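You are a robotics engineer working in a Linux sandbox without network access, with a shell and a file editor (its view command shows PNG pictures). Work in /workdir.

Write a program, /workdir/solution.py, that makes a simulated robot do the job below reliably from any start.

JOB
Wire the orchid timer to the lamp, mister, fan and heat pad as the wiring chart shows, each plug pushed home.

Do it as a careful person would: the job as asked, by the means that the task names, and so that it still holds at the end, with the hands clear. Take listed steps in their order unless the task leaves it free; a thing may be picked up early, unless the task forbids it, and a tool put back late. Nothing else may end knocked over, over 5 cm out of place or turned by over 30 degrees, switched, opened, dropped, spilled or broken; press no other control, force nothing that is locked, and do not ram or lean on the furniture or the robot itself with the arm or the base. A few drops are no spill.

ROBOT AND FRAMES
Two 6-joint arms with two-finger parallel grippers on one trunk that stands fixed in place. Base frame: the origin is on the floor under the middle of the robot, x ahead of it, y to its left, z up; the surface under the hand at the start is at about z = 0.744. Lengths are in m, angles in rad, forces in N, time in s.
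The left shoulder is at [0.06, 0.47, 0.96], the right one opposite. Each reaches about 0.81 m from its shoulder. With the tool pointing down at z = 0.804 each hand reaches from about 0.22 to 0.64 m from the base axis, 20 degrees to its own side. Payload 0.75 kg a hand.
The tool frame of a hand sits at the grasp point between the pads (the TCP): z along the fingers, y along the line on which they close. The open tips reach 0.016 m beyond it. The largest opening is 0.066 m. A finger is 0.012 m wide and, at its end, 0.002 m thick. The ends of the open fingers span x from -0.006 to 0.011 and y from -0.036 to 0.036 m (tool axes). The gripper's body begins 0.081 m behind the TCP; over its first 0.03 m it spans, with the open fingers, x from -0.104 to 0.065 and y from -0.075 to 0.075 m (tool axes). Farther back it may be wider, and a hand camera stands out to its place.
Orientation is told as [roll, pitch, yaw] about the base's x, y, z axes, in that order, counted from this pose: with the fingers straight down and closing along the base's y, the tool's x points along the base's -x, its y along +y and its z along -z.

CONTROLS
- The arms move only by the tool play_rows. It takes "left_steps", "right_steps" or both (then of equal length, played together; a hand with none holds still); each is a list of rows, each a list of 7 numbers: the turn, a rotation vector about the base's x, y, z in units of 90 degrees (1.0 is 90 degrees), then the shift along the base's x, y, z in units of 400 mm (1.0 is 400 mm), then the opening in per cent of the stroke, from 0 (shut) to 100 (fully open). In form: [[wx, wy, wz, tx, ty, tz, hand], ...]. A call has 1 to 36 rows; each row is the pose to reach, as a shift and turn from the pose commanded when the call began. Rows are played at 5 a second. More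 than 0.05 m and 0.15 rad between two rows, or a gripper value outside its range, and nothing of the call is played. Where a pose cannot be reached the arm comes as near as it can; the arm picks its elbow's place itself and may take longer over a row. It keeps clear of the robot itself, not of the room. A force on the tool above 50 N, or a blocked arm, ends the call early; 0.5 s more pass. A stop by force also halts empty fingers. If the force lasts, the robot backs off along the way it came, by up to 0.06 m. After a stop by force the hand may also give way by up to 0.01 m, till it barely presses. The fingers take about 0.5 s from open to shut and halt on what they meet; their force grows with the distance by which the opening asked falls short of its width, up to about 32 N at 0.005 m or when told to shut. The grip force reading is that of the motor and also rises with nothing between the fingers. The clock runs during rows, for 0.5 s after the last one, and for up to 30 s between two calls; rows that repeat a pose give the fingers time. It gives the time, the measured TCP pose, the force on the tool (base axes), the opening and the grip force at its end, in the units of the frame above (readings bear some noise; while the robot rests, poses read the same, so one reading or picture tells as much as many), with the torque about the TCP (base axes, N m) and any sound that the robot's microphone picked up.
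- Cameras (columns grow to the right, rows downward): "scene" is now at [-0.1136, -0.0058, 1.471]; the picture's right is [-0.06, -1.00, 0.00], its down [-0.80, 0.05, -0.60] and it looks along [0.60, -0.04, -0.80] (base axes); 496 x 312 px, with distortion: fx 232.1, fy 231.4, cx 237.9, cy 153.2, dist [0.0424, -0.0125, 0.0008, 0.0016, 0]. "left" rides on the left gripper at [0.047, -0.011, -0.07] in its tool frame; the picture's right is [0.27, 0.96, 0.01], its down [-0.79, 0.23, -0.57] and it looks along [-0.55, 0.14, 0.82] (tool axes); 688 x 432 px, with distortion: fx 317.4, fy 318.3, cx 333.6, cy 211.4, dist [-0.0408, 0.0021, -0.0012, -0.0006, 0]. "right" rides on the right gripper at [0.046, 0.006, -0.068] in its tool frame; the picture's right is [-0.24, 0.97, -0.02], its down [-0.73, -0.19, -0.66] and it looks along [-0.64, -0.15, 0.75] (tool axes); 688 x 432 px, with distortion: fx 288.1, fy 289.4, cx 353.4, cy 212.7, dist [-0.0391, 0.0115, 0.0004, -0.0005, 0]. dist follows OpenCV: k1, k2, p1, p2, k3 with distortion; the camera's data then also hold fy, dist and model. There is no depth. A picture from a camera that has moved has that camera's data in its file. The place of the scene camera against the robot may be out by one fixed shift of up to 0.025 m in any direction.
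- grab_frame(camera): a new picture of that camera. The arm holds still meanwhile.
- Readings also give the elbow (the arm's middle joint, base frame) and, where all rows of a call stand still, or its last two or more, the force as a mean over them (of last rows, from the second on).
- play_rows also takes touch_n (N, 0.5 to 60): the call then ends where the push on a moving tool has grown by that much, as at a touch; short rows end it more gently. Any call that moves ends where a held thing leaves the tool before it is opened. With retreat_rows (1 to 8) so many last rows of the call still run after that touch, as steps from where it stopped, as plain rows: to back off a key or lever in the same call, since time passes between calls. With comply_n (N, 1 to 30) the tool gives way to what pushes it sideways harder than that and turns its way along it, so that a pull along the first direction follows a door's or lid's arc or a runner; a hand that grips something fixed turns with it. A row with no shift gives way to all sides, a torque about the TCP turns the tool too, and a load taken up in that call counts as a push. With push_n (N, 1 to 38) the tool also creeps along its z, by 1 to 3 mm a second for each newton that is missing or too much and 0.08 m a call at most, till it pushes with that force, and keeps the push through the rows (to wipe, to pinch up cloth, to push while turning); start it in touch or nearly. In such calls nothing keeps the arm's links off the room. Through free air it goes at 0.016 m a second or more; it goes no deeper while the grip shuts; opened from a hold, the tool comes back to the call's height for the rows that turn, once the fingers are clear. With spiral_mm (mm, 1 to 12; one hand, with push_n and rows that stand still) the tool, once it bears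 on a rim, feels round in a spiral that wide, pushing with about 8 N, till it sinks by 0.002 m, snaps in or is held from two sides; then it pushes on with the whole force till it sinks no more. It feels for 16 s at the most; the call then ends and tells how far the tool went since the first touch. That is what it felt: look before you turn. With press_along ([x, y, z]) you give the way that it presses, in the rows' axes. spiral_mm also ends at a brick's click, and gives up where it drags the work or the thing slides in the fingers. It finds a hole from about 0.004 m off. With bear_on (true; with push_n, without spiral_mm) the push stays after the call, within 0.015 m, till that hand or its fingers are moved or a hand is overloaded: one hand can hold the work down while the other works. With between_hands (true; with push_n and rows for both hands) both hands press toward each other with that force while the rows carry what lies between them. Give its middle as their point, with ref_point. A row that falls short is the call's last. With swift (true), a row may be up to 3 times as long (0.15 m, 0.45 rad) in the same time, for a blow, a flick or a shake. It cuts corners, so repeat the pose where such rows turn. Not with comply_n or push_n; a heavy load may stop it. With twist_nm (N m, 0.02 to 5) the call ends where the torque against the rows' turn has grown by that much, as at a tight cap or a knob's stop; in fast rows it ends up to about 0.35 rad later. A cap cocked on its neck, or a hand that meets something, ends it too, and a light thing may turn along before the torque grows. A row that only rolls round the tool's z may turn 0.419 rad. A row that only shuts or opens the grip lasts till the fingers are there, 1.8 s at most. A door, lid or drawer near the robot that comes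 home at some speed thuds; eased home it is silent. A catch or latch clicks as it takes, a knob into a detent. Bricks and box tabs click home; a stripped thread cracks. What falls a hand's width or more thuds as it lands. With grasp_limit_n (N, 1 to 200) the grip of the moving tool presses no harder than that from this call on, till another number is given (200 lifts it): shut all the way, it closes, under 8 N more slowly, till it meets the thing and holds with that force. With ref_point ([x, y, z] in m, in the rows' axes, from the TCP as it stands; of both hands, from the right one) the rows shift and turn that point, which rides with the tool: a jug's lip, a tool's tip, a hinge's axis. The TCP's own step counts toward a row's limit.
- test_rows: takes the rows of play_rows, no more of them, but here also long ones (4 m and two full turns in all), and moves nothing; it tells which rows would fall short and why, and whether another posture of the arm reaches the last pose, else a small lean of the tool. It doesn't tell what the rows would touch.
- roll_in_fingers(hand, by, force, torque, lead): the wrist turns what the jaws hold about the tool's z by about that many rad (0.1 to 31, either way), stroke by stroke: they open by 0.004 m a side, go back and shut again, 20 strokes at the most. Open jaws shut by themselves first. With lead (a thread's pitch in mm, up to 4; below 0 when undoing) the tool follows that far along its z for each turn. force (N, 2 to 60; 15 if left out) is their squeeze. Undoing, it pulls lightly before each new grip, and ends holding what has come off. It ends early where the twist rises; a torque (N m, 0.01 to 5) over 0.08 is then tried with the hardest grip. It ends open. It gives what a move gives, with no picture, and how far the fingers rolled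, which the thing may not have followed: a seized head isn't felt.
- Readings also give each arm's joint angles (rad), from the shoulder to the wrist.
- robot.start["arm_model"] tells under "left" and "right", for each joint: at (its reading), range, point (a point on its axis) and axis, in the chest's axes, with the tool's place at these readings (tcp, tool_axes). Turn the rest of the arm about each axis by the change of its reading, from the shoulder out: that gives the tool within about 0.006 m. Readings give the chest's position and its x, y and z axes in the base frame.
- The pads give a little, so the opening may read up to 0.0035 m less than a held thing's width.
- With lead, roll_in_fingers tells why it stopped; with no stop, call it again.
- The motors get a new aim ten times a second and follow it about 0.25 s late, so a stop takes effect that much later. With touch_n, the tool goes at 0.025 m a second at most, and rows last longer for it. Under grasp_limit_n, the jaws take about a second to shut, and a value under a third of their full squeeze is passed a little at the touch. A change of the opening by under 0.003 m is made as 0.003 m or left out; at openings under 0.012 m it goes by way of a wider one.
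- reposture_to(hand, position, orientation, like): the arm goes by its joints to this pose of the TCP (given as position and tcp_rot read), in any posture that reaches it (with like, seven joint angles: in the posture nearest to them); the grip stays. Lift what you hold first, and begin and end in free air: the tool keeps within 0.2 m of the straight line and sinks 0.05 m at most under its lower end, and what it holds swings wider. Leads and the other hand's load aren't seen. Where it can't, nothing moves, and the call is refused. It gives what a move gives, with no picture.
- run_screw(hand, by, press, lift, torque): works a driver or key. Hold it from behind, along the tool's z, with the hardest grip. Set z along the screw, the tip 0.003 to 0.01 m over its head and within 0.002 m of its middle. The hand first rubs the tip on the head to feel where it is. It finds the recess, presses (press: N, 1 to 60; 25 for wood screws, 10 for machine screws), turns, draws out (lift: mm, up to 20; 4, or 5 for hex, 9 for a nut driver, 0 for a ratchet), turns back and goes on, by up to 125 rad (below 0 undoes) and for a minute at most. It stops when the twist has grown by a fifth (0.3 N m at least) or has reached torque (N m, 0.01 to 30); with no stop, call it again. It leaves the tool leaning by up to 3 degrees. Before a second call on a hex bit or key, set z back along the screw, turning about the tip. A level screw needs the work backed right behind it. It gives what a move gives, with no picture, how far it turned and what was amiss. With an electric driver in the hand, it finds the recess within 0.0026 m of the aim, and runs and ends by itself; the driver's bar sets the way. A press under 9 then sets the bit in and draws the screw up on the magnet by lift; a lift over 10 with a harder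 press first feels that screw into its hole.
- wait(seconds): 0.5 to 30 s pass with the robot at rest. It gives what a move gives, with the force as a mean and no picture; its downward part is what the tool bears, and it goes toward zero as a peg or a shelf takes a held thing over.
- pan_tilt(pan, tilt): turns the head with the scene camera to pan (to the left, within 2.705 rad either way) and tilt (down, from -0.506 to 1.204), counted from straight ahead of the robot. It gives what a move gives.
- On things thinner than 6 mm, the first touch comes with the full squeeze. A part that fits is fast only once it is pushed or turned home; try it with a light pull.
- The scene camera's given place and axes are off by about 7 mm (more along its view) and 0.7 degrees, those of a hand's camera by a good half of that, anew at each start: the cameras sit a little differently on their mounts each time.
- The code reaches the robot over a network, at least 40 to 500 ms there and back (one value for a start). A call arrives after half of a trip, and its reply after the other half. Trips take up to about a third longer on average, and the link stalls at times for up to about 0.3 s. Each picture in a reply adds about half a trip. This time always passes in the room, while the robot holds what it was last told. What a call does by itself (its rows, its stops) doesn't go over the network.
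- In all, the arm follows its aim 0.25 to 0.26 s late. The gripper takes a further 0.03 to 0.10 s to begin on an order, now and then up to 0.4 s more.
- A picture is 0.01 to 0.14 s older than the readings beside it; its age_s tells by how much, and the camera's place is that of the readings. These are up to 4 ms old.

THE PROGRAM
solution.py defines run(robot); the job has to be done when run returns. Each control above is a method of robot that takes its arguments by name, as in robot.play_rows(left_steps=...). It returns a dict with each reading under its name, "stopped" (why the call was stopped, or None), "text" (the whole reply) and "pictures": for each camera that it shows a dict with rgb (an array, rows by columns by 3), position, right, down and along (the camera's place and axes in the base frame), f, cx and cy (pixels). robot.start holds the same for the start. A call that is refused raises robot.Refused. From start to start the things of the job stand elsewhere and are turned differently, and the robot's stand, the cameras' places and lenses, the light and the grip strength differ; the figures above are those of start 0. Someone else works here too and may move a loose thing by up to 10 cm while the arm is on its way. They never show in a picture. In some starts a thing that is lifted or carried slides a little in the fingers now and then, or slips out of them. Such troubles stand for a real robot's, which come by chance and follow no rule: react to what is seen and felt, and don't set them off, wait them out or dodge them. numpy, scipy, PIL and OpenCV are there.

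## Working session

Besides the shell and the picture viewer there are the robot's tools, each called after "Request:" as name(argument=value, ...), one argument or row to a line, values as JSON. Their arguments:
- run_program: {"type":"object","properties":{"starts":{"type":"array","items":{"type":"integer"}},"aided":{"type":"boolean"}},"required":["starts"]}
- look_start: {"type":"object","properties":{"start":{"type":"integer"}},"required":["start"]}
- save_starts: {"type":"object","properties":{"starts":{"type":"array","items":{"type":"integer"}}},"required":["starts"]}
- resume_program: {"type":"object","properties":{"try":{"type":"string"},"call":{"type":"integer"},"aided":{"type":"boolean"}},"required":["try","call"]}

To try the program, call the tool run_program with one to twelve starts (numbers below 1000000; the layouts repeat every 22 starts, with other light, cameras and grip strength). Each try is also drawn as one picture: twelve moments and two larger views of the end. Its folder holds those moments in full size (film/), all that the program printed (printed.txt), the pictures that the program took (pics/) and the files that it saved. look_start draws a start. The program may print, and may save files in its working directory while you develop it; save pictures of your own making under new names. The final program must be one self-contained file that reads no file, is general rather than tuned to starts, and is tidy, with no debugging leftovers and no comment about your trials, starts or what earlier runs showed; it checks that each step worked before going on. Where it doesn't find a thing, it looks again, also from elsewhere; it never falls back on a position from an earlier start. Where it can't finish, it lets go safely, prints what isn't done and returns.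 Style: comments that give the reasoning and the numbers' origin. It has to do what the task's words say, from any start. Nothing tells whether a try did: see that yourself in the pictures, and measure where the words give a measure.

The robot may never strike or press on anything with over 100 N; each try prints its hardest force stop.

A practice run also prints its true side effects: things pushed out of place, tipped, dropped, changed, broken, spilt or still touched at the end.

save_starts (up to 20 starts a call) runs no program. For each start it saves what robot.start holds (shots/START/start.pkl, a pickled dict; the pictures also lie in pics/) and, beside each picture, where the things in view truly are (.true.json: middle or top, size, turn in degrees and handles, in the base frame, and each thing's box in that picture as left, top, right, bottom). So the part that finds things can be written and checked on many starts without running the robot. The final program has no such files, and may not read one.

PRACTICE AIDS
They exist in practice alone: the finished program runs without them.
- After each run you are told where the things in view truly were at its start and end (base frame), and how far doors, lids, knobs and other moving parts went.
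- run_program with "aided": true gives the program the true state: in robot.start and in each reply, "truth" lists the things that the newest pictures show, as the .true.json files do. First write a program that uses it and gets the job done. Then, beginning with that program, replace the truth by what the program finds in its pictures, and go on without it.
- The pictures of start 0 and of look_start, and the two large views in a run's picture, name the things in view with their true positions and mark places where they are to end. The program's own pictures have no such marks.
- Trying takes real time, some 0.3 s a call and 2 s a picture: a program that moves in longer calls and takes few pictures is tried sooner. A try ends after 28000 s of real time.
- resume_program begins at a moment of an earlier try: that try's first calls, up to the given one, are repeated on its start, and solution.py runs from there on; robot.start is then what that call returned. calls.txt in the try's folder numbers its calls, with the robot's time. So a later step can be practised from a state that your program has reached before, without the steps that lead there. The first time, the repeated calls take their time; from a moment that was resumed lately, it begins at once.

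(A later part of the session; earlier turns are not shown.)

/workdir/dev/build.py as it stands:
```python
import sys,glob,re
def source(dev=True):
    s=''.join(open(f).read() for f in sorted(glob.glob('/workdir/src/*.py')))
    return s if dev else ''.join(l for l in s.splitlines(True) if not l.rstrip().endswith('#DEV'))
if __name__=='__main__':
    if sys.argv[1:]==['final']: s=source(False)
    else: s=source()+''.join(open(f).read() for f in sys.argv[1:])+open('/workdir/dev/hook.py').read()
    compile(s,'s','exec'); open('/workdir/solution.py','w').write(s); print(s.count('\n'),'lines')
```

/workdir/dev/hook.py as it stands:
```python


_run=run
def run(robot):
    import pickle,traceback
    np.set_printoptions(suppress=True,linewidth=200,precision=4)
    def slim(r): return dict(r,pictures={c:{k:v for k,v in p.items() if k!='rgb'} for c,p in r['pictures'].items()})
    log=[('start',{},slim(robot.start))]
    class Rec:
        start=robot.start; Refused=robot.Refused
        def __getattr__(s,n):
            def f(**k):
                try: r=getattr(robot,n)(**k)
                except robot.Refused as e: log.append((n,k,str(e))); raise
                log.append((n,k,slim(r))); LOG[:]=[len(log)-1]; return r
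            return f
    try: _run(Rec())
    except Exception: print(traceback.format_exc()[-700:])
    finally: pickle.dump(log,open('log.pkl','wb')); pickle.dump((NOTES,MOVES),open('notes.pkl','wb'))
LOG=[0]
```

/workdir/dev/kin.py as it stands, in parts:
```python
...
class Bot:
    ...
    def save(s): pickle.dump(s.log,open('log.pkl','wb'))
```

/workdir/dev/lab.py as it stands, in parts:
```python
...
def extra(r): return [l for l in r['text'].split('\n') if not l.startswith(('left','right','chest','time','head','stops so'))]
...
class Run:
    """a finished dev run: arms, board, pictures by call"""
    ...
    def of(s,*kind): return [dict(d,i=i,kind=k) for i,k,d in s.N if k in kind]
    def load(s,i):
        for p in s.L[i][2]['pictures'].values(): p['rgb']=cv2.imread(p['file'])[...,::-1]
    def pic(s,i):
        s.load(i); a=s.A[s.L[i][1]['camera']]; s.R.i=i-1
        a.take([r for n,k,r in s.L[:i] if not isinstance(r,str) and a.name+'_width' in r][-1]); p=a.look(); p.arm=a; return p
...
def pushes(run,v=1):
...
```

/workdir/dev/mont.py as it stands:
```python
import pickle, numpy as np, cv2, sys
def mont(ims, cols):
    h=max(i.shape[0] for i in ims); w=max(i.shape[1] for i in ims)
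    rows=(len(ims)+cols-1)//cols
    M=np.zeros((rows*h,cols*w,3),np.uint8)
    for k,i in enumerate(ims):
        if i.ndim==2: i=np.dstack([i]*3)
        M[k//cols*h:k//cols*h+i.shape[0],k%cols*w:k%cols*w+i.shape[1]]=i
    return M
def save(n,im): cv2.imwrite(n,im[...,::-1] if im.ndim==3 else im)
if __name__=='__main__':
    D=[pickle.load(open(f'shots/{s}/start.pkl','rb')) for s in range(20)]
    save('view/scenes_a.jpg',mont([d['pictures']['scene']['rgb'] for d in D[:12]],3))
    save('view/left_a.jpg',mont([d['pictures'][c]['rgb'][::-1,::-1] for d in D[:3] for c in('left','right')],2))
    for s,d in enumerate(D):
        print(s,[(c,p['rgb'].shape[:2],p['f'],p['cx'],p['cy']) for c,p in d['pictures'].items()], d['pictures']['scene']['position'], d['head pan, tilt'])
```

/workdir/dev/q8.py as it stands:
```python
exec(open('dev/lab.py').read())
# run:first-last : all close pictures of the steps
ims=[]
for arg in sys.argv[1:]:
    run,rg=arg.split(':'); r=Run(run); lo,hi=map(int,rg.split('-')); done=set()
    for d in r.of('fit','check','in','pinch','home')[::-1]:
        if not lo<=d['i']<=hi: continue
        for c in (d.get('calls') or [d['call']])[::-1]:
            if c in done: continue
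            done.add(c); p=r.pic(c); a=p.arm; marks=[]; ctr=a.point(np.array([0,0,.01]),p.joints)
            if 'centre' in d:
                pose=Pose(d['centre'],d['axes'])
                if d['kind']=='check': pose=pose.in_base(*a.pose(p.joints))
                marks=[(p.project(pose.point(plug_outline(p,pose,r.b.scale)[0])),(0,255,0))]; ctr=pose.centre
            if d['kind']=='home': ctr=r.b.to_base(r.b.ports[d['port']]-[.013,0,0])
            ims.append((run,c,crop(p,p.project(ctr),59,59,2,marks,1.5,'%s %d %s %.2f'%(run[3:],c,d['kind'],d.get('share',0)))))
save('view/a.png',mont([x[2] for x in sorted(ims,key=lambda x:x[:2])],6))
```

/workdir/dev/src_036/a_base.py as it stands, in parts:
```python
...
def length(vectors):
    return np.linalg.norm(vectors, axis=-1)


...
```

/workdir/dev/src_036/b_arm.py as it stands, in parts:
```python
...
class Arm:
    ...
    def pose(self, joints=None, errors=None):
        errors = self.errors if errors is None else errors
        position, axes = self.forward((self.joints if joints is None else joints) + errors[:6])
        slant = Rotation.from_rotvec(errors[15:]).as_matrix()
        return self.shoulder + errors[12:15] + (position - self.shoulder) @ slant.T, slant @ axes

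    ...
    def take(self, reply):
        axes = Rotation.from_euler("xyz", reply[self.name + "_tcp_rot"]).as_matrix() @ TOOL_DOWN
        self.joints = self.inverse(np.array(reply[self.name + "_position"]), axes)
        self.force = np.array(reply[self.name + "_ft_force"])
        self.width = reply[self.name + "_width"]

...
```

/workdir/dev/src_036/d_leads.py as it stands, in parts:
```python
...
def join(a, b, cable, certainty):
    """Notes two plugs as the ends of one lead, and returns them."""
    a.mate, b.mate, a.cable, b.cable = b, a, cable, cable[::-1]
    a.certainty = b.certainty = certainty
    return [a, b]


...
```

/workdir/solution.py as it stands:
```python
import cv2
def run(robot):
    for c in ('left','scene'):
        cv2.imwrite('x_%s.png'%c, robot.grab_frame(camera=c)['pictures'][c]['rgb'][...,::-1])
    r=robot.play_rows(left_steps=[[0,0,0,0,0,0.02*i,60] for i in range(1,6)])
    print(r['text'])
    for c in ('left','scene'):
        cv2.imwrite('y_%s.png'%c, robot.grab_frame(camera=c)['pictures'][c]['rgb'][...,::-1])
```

```bash
cd /workdir && python3 dev/build.py && python3 - <<'E'
exec(open('dev/lab.py').read())
r=Run('036s67'); g=lambda im:(255*(im/255.)**.6).astype(np.uint8)
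ims=[g(r.pic(290).rgb[::-1,::-1])]+[g(cv2.imread('runs/037_start67/%s_left.png'%k)[::-1,::-1,::-1]) for k in 'xy']
ims.append(g(cv2.resize(cv2.imread('runs/037_start67/y_scene.png')[60:168,130:302,::-1],None,fx=4,fy=4,interpolation=cv2.INTER_CUBIC)))
save('view/a.png',mont([np.ascontiguousarray(i) for i in ims],2))
E
```

```text
1918 lines
```

View /workdir/view/a.png

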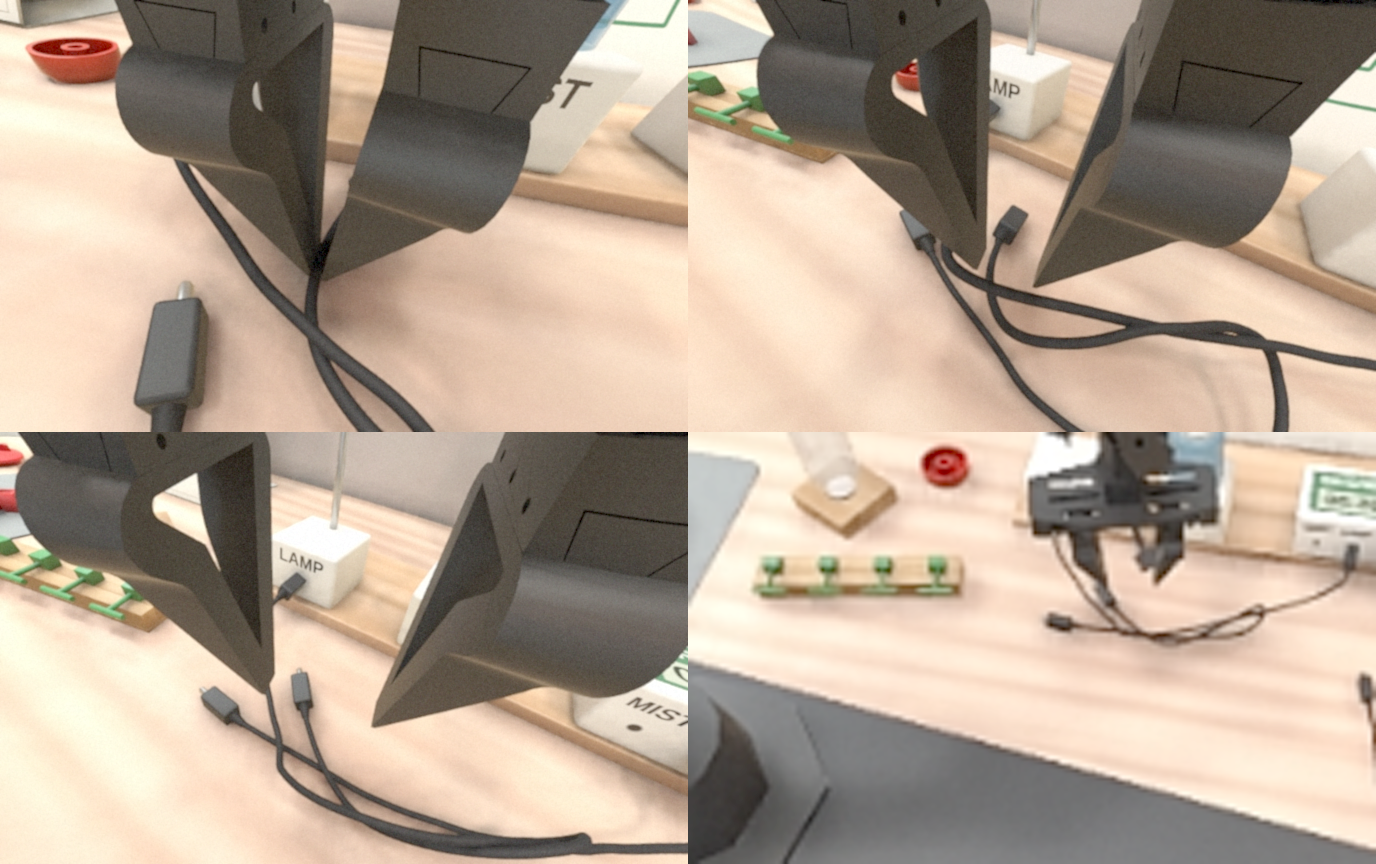

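```bash
cd /workdir && python3 - <<'E'
import pickle
L=pickle.load(open('runs/036_start67/log.pkl','rb')); rows=L[296][1]['left_steps']
print([l for l in L[295][2]['text'].split('\n')][:8]); print(L[296][2]['text'][:900]); print(rows[9],rows[-1])
open('solution.py','w').write('''
import cv2,numpy as np
from scipy.spatial.transform import Rotation as R
rows=np.array(%r)
def run(robot):
    print(robot.start['text'].split('\\n')[:8])
    last=np.zeros(7)
    for k,(a,b) in enumerate([(0,7),(7,9),(9,11),(11,13)]):
        r=np.c_[(R.from_rotvec(rows[a:b,:3]*np.pi/2)*R.from_rotvec(last[:3]*np.pi/2).inv()).as_rotvec()/(np.pi/2),rows[a:b,3:6]-last[3:6],rows[a:b,6]]; last=rows[b-1]
        x=robot.play_rows(left_steps=r.tolist()); print(x['left_position'],x['left_ft_force'],x['left_moment'],x['left_width'],x['stopped'])
        for c in ('left','scene'): cv2.imwrite('x%%d_%%s.png'%%(k,c), robot.grab_frame(camera=c)['pictures'][c]['rgb'][...,::-1])
'''%rows)
E
```

```text
['time: 518.0', 'left_position: [0.3749, 0.2182, 0.8023]', 'left_tcp_rot: [-0.03, -0.1, 0.377]', 'left_ft_force: [3.7, -2.1, -6.9]', 'left_moment: [-0.08, -0.22, -0.1]', 'left_width: 0.0203', 'left_finger_force: 0.1', 'left_joint angles: [0.71, 0.412, 0.0, 1.937, -0.112, 0.724, 1.166]']
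time: 520.9
left_position: [0.378, 0.2062, 0.858]
left_tcp_rot: [0.091, -0.042, -0.157]
left_ft_force: [7.3, -2.3, -5.6]
left_moment: [-0.4, -0.29, -0.43]
left_width: 0.065
left_finger_force: 0.0
left_joint angles: [0.74, 0.367, 0.0, 1.773, -0.115, 1.019, 0.644]
left_elbow: [0.1811, 0.3601, 1.2189]
right_position: [0.2495, -0.4405, 1.0692]
right_tcp_rot: [-0.002, 0.003, -0.002]
right_ft_force: [-1.0, -0.2, -1.1]
right_moment: [0.11, -0.18, 0.02]
right_width: 0.0661
right_finger_force: 0.0
right_joint angles: [0.155, -0.552, 0.0, 2.049, 0.0, 1.649, 0.157]
right_elbow: [-0.045, -0.486, 1.247]
left joints allow a turn about the tool's z of: [3.665, -2.269]
chest position: [0.0003, -0.0002, 0.9601]
chest axes: [[1.0, 0.0, -0.0004], [0.0, 1.0, 0.0001], [0.0004, -0.0001, 1.0]]
head pan, tilt: [0.295, 1.068]
stops so far: 1, the hardest at 55 N
stopped in row 10 (left hand): the force on the to
[0.12183213448651048, 0.15619091854888356, -0.4451545836268181, -0.1792706547203854, -0.08074009598000295, 0.23133828597954098, 100.0] [0.16653008076257755, 0.38098554765549747, -0.9139534670322635, -0.3600268706463929, -0.1594916609446037, 0.43961036804075787, 100.0]
```

Request:
resume_program(
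  try="036_start67",
  call=295,
)

```text
start 67: the program ran to its end; ended at 525 s after 12 calls; force stops 2, the hardest at 63 N; side effects: timer lead is still touched; picture: runs/038_start67/film.png
truly, at the start (base frame, m): black lead middle [0.308, 0.164, 0.74]; barrel plug middle [0.379, 0.253, 0.742], turned 126.0 degrees; barrel plug middle [0.434, 0.184, 0.742], turned 97.0 degrees; black lead middle [0.36, 0.114, 0.741]; barrel plug middle [0.448, 0.222, 0.742], turned 123.0 degrees; barrel plug middle [0.483, 0.092, 0.742], turned 108.0 degrees; black lead middle [0.315, -0.095, 0.738]; barrel plug middle [0.396, -0.023, 0.742], turned 126.0 degrees; barrel plug middle [0.437, -0.06, 0.742], turned 119.0 degrees; black lead middle [0.407, -0.132, 0.741]; barrel plug middle [0.532, -0.201, 0.742], turned 54.0 degrees; barrel plug middle [0.446, -0.218, 0.742], turned 57.0 degrees; perch middle [0.377, 0.424, 0.754], turned -71.0 degrees; perch middle [0.36, 0.474, 0.754], turned -71.0 degrees
truly, at the end (base frame, m): black lead middle [0.419, 0.183, 0.768]; barrel plug middle [0.372, 0.291, 0.742], turned 145.0 degrees; barrel plug middle [0.423, 0.272, 0.744], turned -26.0 degrees; black lead middle [0.435, 0.195, 0.822]; barrel plug middle [0.481, 0.333, 0.772], turned 100.0 degrees; barrel plug middle [0.517, 0.038, 0.771], turned 89.0 degrees; black lead middle [0.31, -0.089, 0.738]; barrel plug middle [0.387, -0.012, 0.742], turned 111.0 degrees; barrel plug middle [0.437, -0.06, 0.742], turned 119.0 degrees; black lead middle [0.462, -0.162, 0.751]; barrel plug middle [0.523, -0.002, 0.769], turned 99.0 degrees; barrel plug middle [0.565, -0.3, 0.769], turned 97.0 degrees; perch middle [0.377, 0.424, 0.754], turned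 -71.0 degrees; perch middle [0.36, 0.474, 0.754], turned -71.0 degrees; perch block middle [0.364, 0.503, 0.745], turned -71.0 degrees; perch middle [0.343, 0.524, 0.754], turned -71.0 degrees
['time: 518.0', 'left_position: [0.3752, 0.2181, 0.8023]', 'left_tcp_rot: [-0.03, -0.1, 0.377]', 'left_ft_force: [3.1, -0.6, -6.6]', 'left_moment: [-0.1, -0.2, -0.1]', 'left_width: 0.0203', 'left_finger_force: 0.1', 'left_joint angles: [0.71, 0.412, 0.0, 1.937, -0.112, 0.724, 1.166]']
[0.369, 0.2071, 0.8513] [34.1, -12.6, -26.8] [-1.03, -0.61, -0.96] 0.0638 None
[0.3785, 0.2062, 0.8605] [13.2, -6.4, -8.8] [-0.39, -0.19, -0.49] 0.065 stopped in row 2 (left hand): the force on the tool passed its limit at 56 N (the readings are from after the stop); the commanded pose is now the measured one
[0.3701, 0.2081, 0.8736] [28.3, -8.8, -31.5] [-1.29, -0.44, -1.2] 0.0653 None
[0.3772, 0.2091, 0.8802] [15.5, -6.7, -16.1] [-0.63, 0.14, -0.62] 0.0661 stopped in row 2 (left hand): the force on the tool passed its limit at 63 N (the readings are from after the stop); the commanded pose is now the measured one
```

```bash
cd /workdir && python3 dev/build.py && python3 - <<'E'
exec(open('dev/lab.py').read())
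g=lambda im:(255*(im/255.)**.6).astype(np.uint8); ims=[]
for k in (0,3):
    ims+=[g(cv2.imread('runs/038_start67/x%d_left.png'%k)[::-1,::-1,::-1]), g(cv2.resize(cv2.imread('runs/038_start67/x%d_scene.png'%k)[30:138,130:302,::-1],None,fx=4,fy=4,interpolation=cv2.INTER_CUBIC))]
save('view/a.png',mont([np.ascontiguousarray(i) for i in ims],2))
E
```

```text
1918 lines
```

View /workdir/view/a.png

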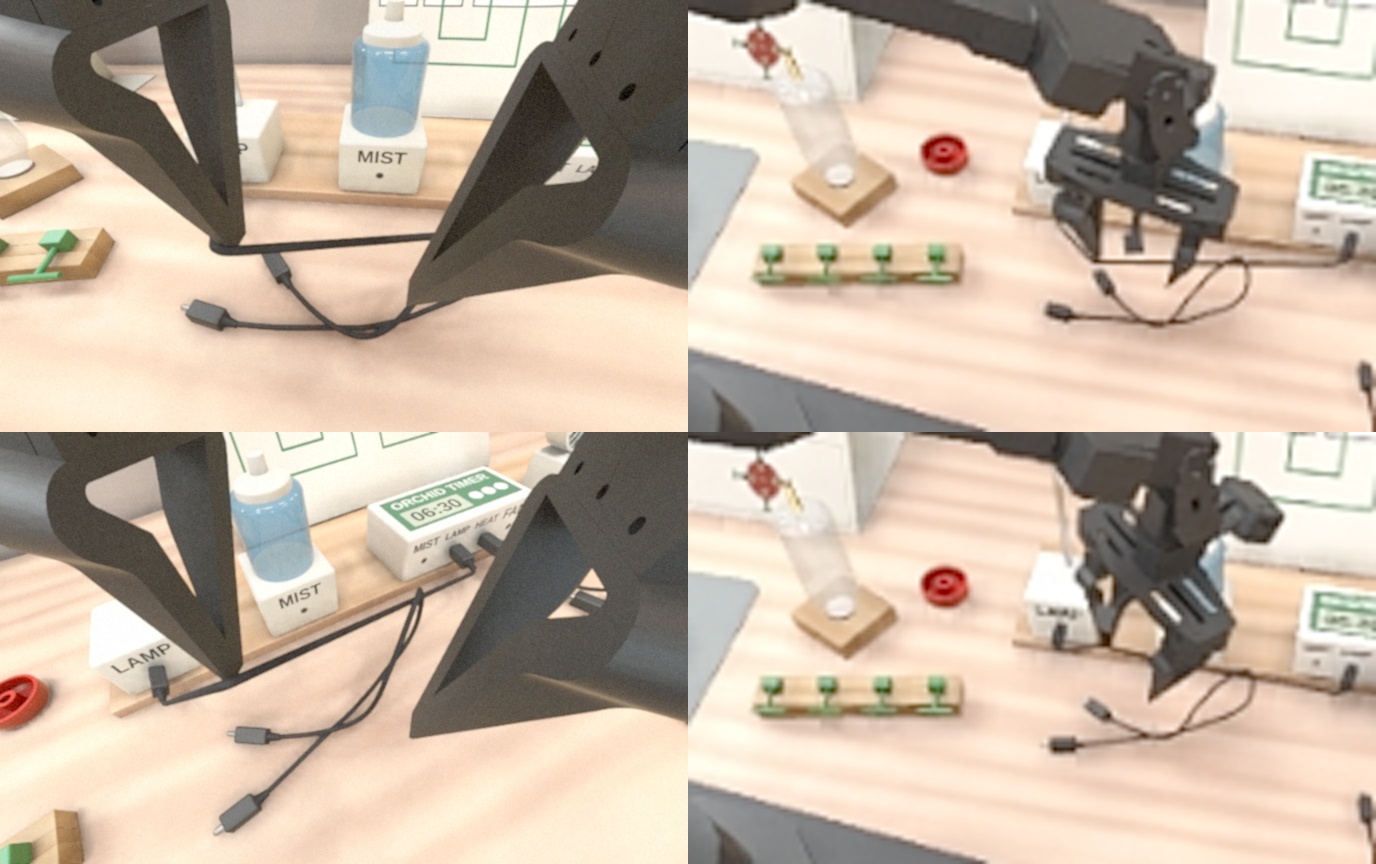

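```bash
cd /workdir && cat dev/u1.py; cat > /tmp/d.py <<'E'
exec(open('dev/lab.py').read())
for run,lo,hi in(('036s86',447,500),('036s67',58,108)):
    r=Run(run)
    for d in r.of('front','hold','push','ease'):
        if lo<=d['i']<=hi:
            if d['kind']=='front': print(run,d['arm'],d['port'],round(d['tilt']/DEG),round(d['lean']/DEG))
            elif d['kind']=='hold': print('hold',d['width'],d['centre'])
            else: print(d['i'],d.get('force'),(d['tip']*1e3).round(1),d['felt'].round(),r.L[d['i']][2][d.get('arm','left')+'_width'],extra(r.L[d['i']][2]))
E
python3 /tmp/d.py; python3 dev/q8.py 036s86:447-480 036s67:58-92
```

```text
exec(open('dev/lab.py').read())
# true error of the pin's tip at the check before each push
def f(run):
    r,out=pushes(run,0); R=[]; b=r.b
    # true seats: last seen plug near each port at port height
    seat={}
    for d in r.of('home'):
        t=r.truth(d['call'],plug_in(b,d['port']).centre)
        if t and d['gap']<.004 and length(t['centre']-plug_in(b,d['port']).centre)<.015: seat[d['port']]=np.array(t['centre'])
    for c in out:
        P=[p for p in c['push']]; n=next((i for i,p in enumerate(P) if i and p['force']<P[i-1]['force']),len(P)); P=P[:n]
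        if not P or c['port'] not in seat: continue
        k=c['check'][-1]; a=r.A[c['arm']]; a.take([x for _,_,x in r.L[:k['call']] if not isinstance(x,str) and a.name+'_width' in x][-1])
        me=Pose(k['centre'],k['axes']).in_base(*a.pose()); t=r.truth(k['call'],me.centre)
        if not t: continue
        e=((t['centre']-seat[c['port']])-(me.centre-plug_in(b,c['port']).centre))@b.axes
        pitch=t['tilt']-90-np.arcsin(me.axes[2,0])/DEG; yaw=wrap((t['yaw']-90)*DEG-bearing(me.axes[:,0]))/DEG
        ok=any('snap' in r.L[p['i']][2]['text'] for p in P+c['ease'])
        deep=[p for p in P if p['tip'][0]>.0055]
        R.append((run,c['i'],a.name[0],c['port'],ok,P[-1]['force'],*(e*1e3),yaw,pitch,*(P[-1]['tip']*1e3),*P[-1].get('steer',np.zeros(3))[1:],*((deep or P[-1:])[0]['tip'][1:]*1e3),c['tilt']/DEG,c['lean']/DEG))
    return R
runs=sys.argv[1:] or ['019s%d'%s for s in(21,5,1,2,4,7,11)]+['029s%d'%s for s in(45,57,62,44,50,52,63)]
R=sum(pmap(f,runs),[]); pickle.dump(R,open('/tmp/u1.pkl','wb'))
A=np.array([x[4:] for x in R],float)
print('cols ok F | ex ey ez yaw pitch | tipx tipy tipz | sy sz | y6 z6 | tilt lean'); print(len(A),A.mean(0).round(1)); print(A.std(0).round(1))
for run in runs:
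    for n in 'lr':
        m=np.array([x[0]==run and x[2]==n for x in R])
        if m.any(): print(run,n,m.sum(),'F',A[m,1].astype(int),'e',A[m,2:7].mean(0).round(1),'tip',A[m,7:10].mean(0).round(1))
C=np.corrcoef(A.T); print('corr ey-tipy',C[3,8],'ez-tipz',C[4,9],'pitch-tipz',C[6,9],'F-|s|',np.corrcoef(A[:,1],length(A[:,12:14]))[0,1])
hold 0.0125 [0.0002 0.0015 0.0112]
036s86 left 3 12 10
460 0.0 [-0.3 -0.   0.2] [-7. 10.  3.] 0.0125 []
461 1.0 [ 0.9 -0.7  0. ] [-10.  11.   2.] 0.0125 []
462 2.0 [ 2.1 -1.1  0.3] [-12.  12.   2.] 0.0125 []
463 5.0 [ 2.3 -1.3  0.2] [-16.  12.   7.] 0.0125 []
464 6.5 [ 3.4 -0.4  0.2] [-16.  10.  -1.] 0.0125 []
465 6.5 [ 4.7 -0.8  0.1] [-13.   8.   3.] 0.0125 []
466 6.5 [ 4.7 -0.7 -0.1] [  4. -15.  -3.] 0.0125 []
467 8.0 [ 4.7 -0.8  0.1] [-18.  13.  -1.] 0.0125 []
468 9.5 [ 5.  -1.   0.1] [-18.  12.  10.] 0.0125 []
469 11.0 [ 5.2 -1.  -0.5] [  2. -18.  -6.] 0.0125 []
470 12.5 [ 5.5 -1.1 -0.1] [-24.  15.   0.] 0.0125 []
471 14.0 [ 6.1 -1.5 -0.4] [-12.  -4.   9.] 0.0125 []
472 15.5 [ 6.2 -1.6 -0.5] [-26.  16.  -2.] 0.0125 []
473 17.0 [ 6.3 -1.8 -0.6] [-30.  19.   4.] 0.0125 []
474 18.5 [ 6.4 -1.6 -0.9] [-11.  -1.  -3.] 0.0125 []
475 20.0 [ 6.3 -1.9 -0.7] [-32.  22.  -2.] 0.0125 []
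476 21.5 [ 6.4 -2.4 -1. ] [-37.  28.   6.] 0.0125 []
478 None [ 6.5 -0.5 -0.4] [-3.  5.  2.] 0.0125 []
479 -5.0 [ 6.1  0.4 -0.1] [ 18. -14.  -5.] 0.0125 []
480 -6.5 [5.8 0.9 0.4] [ 19. -15. -10.] 0.0125 []
481 -8.0 [5.5 1.1 0.8] [4. 8. 1.] 0.0125 []
482 -9.5 [-24.1 -13.8  -4.4] [ 6. -9. -3.] 0.0125 []
hold 0.0119 [ 0.0023 -0.0002  0.015 ]
036s67 right 4 30 -10
71 0.0 [-2.   0.3  0.9] [-10. -11.   3.] 0.0119 []
72 1.0 [ 3.  -3.1 -0.2] [-8. -8.  2.] 0.0119 []
73 5.0 [ 4.1 -3.5 -0.6] [-21. -13.   8.] 0.0119 []
74 5.0 [ 4.  -3.4 -0.7] [-24. -16.   6.] 0.0119 []
75 6.5 [ 4.  -3.6 -0.6] [ 2. 12. -3.] 0.0119 []
76 8.0 [ 4.  -3.5 -0.7] [-23. -13.   7.] 0.0119 []
77 9.5 [ 4.1 -3.5 -0.8] [-24. -11.   4.] 0.0119 []
78 11.0 [ 4.  -3.4 -0.8] [-21.  -6.   5.] 0.0119 []
79 12.5 [ 4.1 -3.4 -0.8] [-26. -12.   4.] 0.0119 []
80 14.0 [ 4.  -3.6 -0.7] [ 2. 13. -7.] 0.0119 []
81 15.5 [ 4.  -3.5 -0.7] [-27. -10.   3.] 0.0119 []
82 17.0 [ 4.  -3.4 -0.7] [-31. -14.   1.] 0.0119 []
83 18.5 [ 4.7 -3.3 -1.3] [-24.  -2.   9.] 0.0119 []
84 20.0 [ 4.5 -3.4 -1.1] [-38. -17.   5.] 0.0119 []
85 21.5 [ 4.7 -3.2 -1.2] [-6.  4. -3.] 0.0119 []
86 23.0 [ 4.7 -3.3 -1.3] [-24.  -2.  10.] 0.0119 []
87 24.5 [ 4.5 -3.2 -1.1] [-40. -22.   1.] 0.0119 []
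89 None [ 4.  -3.3 -0.7] [ 4.  5. -0.] 0.0661 []
90 -5.0 [-14.5  11.1  -8. ] [12. 11. -6.] 0.0119 []
```

View /workdir/view/a.png

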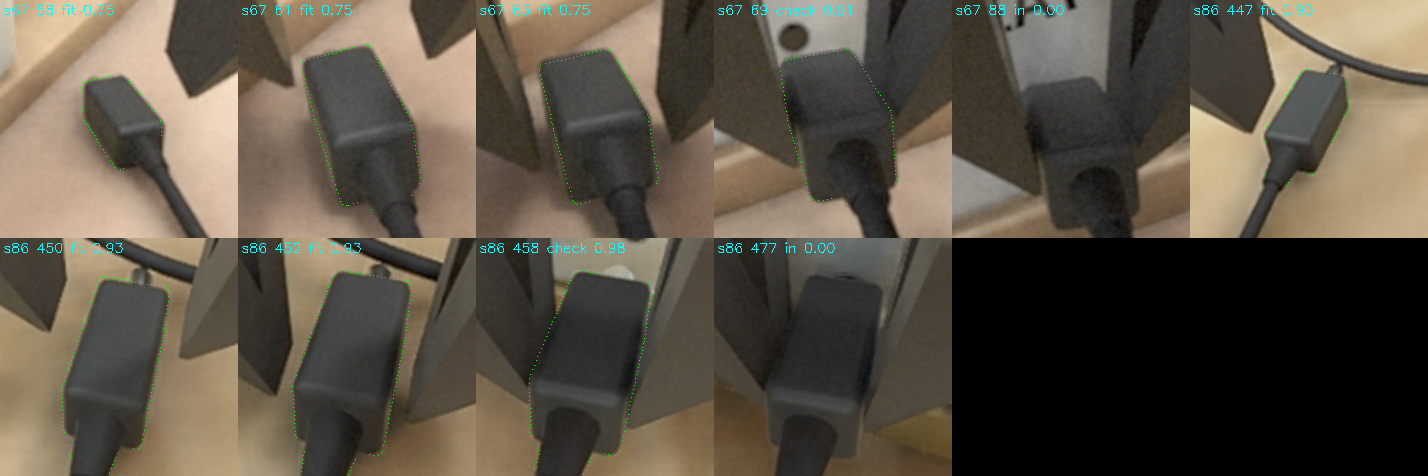

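```bash
cd /workdir && cat > dev/u2.py <<'E'
exec(open('dev/lab.py').read())
for run in sys.argv[1:]:
    r,out=pushes(run,0); t=[]
    for c in out:
        P=[p for p in c['push'] if p['force']>=0]
        if not P: continue
        ok=any('snap' in r.L[p['i']][2]['text'] for p in P+c['ease']); a=r.A[c['arm']]
        t.append('%s%d %2.0f/%2.0f%s'%(c['arm'][0],c['port'],P[-1]['force'],max(length(p['felt']) for p in P),'' if ok else '!'))
    print(run,'x %.2f'%r.b.origin[0],' | '.join(t))
E
python3 dev/u2.py 035s53 035s63 035s52 035s62 035s14 036s78 036s79 036s82 036s83 036s86 036s67 036s68; cat > /tmp/d.py <<'E'
exec(open('dev/lab.py').read())
r=Run('036s86')
for d in r.of('front','push'):
    if 470<=d['i']<=476 or 505<=d['i']<=545:
        a=r.A[d['arm']]
        if d['kind']=='front': print(d['arm'],d['port'],round(d['tilt']/DEG),round(d['lean']/DEG)); continue
        a.take(r.L[d['i']][2]); print(d['i'],d['force'],(d['tip']*1e3).round(1),d['felt'].round(),(d['lag']*1e3).round(),((a.pose(a.joints+d['lag'])[0]-a.pose()[0])@r.b.axes*1e3).round(),a.joints[2].round(2))
E
python3 /tmp/d.py
```

```text
035s53 x 0.46 r5 11/23 | r6  5/17 | r7 12/27 | r4  6/22 | l3 10/24 | l0  6/16 | l2 10/21 | l1  8/18
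035s63 x 0.53 r4 17/28 | r7 12/23 | r6 12/23 | l0 12/28 | r5 14/26 | r3 17/29 | l2 10/38 | l1 11/27
035s52 x 0.54 l2 11/24 | l1  6/20 | r5 10/24 | r6  8/19 | r7  8/17 | r4 11/31 | l0 10/19 | l3 10/25
035s62 x 0.48 r4 16/26 | r5 16/28 | r7 11/24 | l2 22/32 | r6 17/24 | l3 16/25 | l1 12/26 | l0 14/26
035s14 x 0.53 r5  5/19 | r7  6/13 | r4  5/20 | r6  8/16 | l0  6/13 | l1  6/21 | r2  5/20 | l3  6/25
036s78 x 0.52 r6 12/29 | r5 10/35 | l2 20/35 | l1 16/23 | l3 22/43 | l0 11/23 | r7 16/27 | r4 17/34
036s79 x 0.53 r6 12/27 | r5 16/31 | r7 12/26 | r4 14/30 | l2 11/29 | l1 12/29 | l0 10/24 | l3 11/32
036s82 x 0.51 l0 11/25 | l3 17/42 | r7 12/22 | r4 16/34 | l1 11/23 | l2 12/29 | r6 11/28 | r5 14/30
036s83 x 0.51 r6 11/31 | r5 12/27 | r7  8/25 | r4 14/34 | l3 20/39 | l0 11/23 | l1 12/27 | l2 16/31
036s86 x 0.49 r7 16/25 | r5 14/29 | r6 12/25 | r4 20/37 | l2 14/31 | l1 11/26 | l0 24/37 | l3 22/46! | l3 18/36
036s67 x 0.53 r4 24/45! | r4 16/32 | r7 12/24 | l3 17/31 | l0 14/24 | l1 16/24 | l2 17/32 | r5 14/35 | r6 16/27
036s68 x 0.51 l2 17/27 | l1 14/29 | r3 12/28 | r5 12/29 | l0 11/27 | r4 10/29 | r6 14/26 | r7 16/28
470 12.5 [ 5.5 -1.1 -0.1] [-24.  15.   0.] [-78. -15. -33. -17.  -8. -10.] [47. 24. 21.] 1.01
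471 14.0 [ 6.1 -1.5 -0.4] [-12.  -4.   9.] [-104.   -9.   -7.  -28.  -15.   -5.] [54. 41.  9.] 1.02
472 15.5 [ 6.2 -1.6 -0.5] [-26.  16.  -2.] [-96. -23. -31. -23. -13.  -8.] [56. 31. 26.] 1.01
473 17.0 [ 6.3 -1.8 -0.6] [-30.  19.   4.] [-97. -17. -28. -28. -25.  -2.] [58. 32. 22.] 1.0
474 18.5 [ 6.4 -1.6 -0.9] [-11.  -1.  -3.] [-77. -53. -21. -28. -29. -17.] [51. 19. 43.] 1.01
475 20.0 [ 6.3 -1.9 -0.7] [-32.  22.  -2.] [-84. -25. -48. -31. -21. -15.] [56. 21. 34.] 1.01
476 21.5 [ 6.4 -2.4 -1. ] [-37.  28.   6.] [-92. -19. -37. -31. -39. -16.] [59. 25. 28.] 1.0
left 3 13 10
519 0.0 [-2.2  0.1 -1.3] [-8. 11.  2.] [ -2. -10. -11.   1.   0.  -3.] [ 4. -4. 10.] 1.07
520 1.0 [ 0.9  0.6 -0.1] [-4.  4.  2.] [ -6. -10. -14.  -7.   0.   2.] [ 7. -2. 11.] 1.07
521 2.0 [ 2.3 -0.4 -0.2] [-12.  12.   2.] [-14. -12. -12.  -8.  -4.   3.] [11.  1. 12.] 1.05
522 5.0 [ 2.4 -0.7 -0.3] [-15.  11.   7.] [-38.  -4. -16. -16. -10.   2.] [24. 11.  9.] 1.05
523 6.5 [ 3.3 -0.2  0.1] [-2. -6. -5.] [-56. -47. -10. -13.  -6.  -7.] [35. 15. 33.] 1.05
524 8.0 [ 4.  -0.5  0.1] [-17.  14.   3.] [-47.  -7. -30.  -6.  -3. -11.] [29. 11. 15.] 1.04
525 9.5 [ 4.9 -0.8 -0. ] [-11.   1.   5.] [-77.  -7. -19. -16.  -4.  -5.] [42. 27. 11.] 1.04
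526 11.0 [ 5.6 -1.   0. ] [-19.   7.   2.] [-76. -19. -21. -24. -13.  -4.] [45. 25. 21.] 1.03
527 12.5 [ 5.9 -1.4 -0.2] [-24.  15.   9.] [-83.  -8. -22. -25. -18.  -1.] [48. 28. 14.] 1.02
528 14.0 [ 6.1 -0.9 -0.6] [-6. -8. -5.] [-85. -52. -12. -26. -22. -13.] [52. 26. 38.] 1.03
529 15.5 [ 7.4 -1.3 -0.3] [-25.  14.   2.] [-96. -18. -30. -29. -19.  -7.] [57. 31. 23.] 1.02
530 15.5 [ 8.1 -1.3 -0.3] [-19.   3.   6.] [-102.  -12.  -21.  -24.  -22.  -10.] [57. 36. 16.] 1.01
531 17.0 [ 8.2 -1.2 -0.6] [-14.   6.  -5.] [-60. -57. -40. -17. -28. -15.] [46.  7. 52.] 1.02
532 18.5 [ 9.2 -1.8 -0.4] [-30.  20.   4.] [-94. -16. -33. -30. -23. -11.] [57. 30. 23.] 1.0
```

```bash
cd /workdir && cat > /tmp/d.py <<'E'
exec(open('dev/lab.py').read())
for run in '035s53 035s63 035s52 035s62 035s14 036s78 036s79 036s82 036s83 036s86 036s67 036s68'.split():
    r=Run(run); print(run,'scale %.3f'%r.b.scale,'glare',[round(a.glare,2) for a in r.arms],' '.join('%s%.0f'%(d['arm'][0],100*d['share']) for d in r.of('check')),'| gaps',' '.join('%.1f'%(1e3*d['gap']) for d in r.of('home')[-8:]),'min share %.2f'%min(d['share'] for d in r.of('home')[-8:]))
E
python3 /tmp/d.py; python3 dev/q8.py 036s67:69-170
```

```text
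035s53 scale 1.025 glare [np.float64(0.06), np.float64(-0.04)] r96 r98 r88 r98 l89 l79 l92 l76 | gaps 0.1 1.2 0.3 -0.3 0.2 1.6 0.4 1.1 min share 0.92
035s63 scale 1.033 glare [np.float64(0.18), np.float64(-0.55)] r97 r99 r99 l94 r91 r99 l75 l87 | gaps -0.4 1.2 -0.3 -0.7 0.3 -0.5 0.6 1.4 min share 0.83
035s52 scale 0.986 glare [np.float64(0.2), np.float64(-0.4)] l97 l77 r98 r98 r98 r95 l97 l97 | gaps 0.0 0.9 0.2 0.3 -0.4 -0.1 0.5 0.5 min share 0.80
035s62 scale 1.031 glare [np.float64(-0.14), np.float64(-0.16)] r96 r98 r98 l94 r96 l95 l81 l95 | gaps -2.3 0.3 0.5 0.6 0.8 -0.4 0.4 0.3 min share 0.95
035s14 scale 0.983 glare [np.float64(0.04), np.float64(0.08)] r98 r98 r98 r97 l98 l84 r97 l95 | gaps -1.5 0.5 0.7 0.0 0.6 -0.5 0.8 1.0 min share 0.97
036s78 scale 1.001 glare [np.float64(0.17), np.float64(0.32)] r98 r98 l97 l82 l96 l73 r98 r88 | gaps 1.1 0.7 0.4 0.5 0.8 0.4 0.6 -0.0 min share 0.96
036s79 scale 1.003 glare [np.float64(0.46), np.float64(0.16)] r98 r96 r98 r98 l97 l97 l96 l96 | gaps 0.2 0.6 -0.5 -0.8 -1.1 2.4 0.9 -0.4 min share 0.97
036s82 scale 1.032 glare [np.float64(-0.18), np.float64(-0.56)] l87 l96 r98 r91 l98 l95 r98 r91 | gaps -0.1 -0.2 0.0 -0.5 -0.6 0.2 0.8 1.1 min share 0.81
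036s83 scale 1.045 glare [np.float64(0.31), np.float64(0.05)] r86 r98 r98 r98 l98 l80 l83 l98 | gaps 0.3 -0.2 -0.3 -0.1 -0.4 0.4 0.8 1.2 min share 0.85
036s86 scale 1.023 glare [np.float64(0.5), np.float64(0.28)] r96 r94 r96 r93 l96 l81 l94 l98 l98 | gaps -0.3 0.3 0.4 1.5 0.9 1.1 1.2 0.6 min share 0.91
036s67 scale 0.974 glare [np.float64(0.41), np.float64(-0.63)] r91 r82 r98 l94 l84 l97 l97 r96 r95 | gaps -0.7 0.3 1.0 2.5 1.1 -0.2 0.4 0.3 min share 0.76
036s68 scale 1.010 glare [np.float64(0.25), np.float64(0.17)] l97 l87 r97 r98 l81 r98 r93 r98 | gaps 1.4 0.4 0.3 1.3 0.4 0.2 -0.3 -0.4 min share 0.98
```

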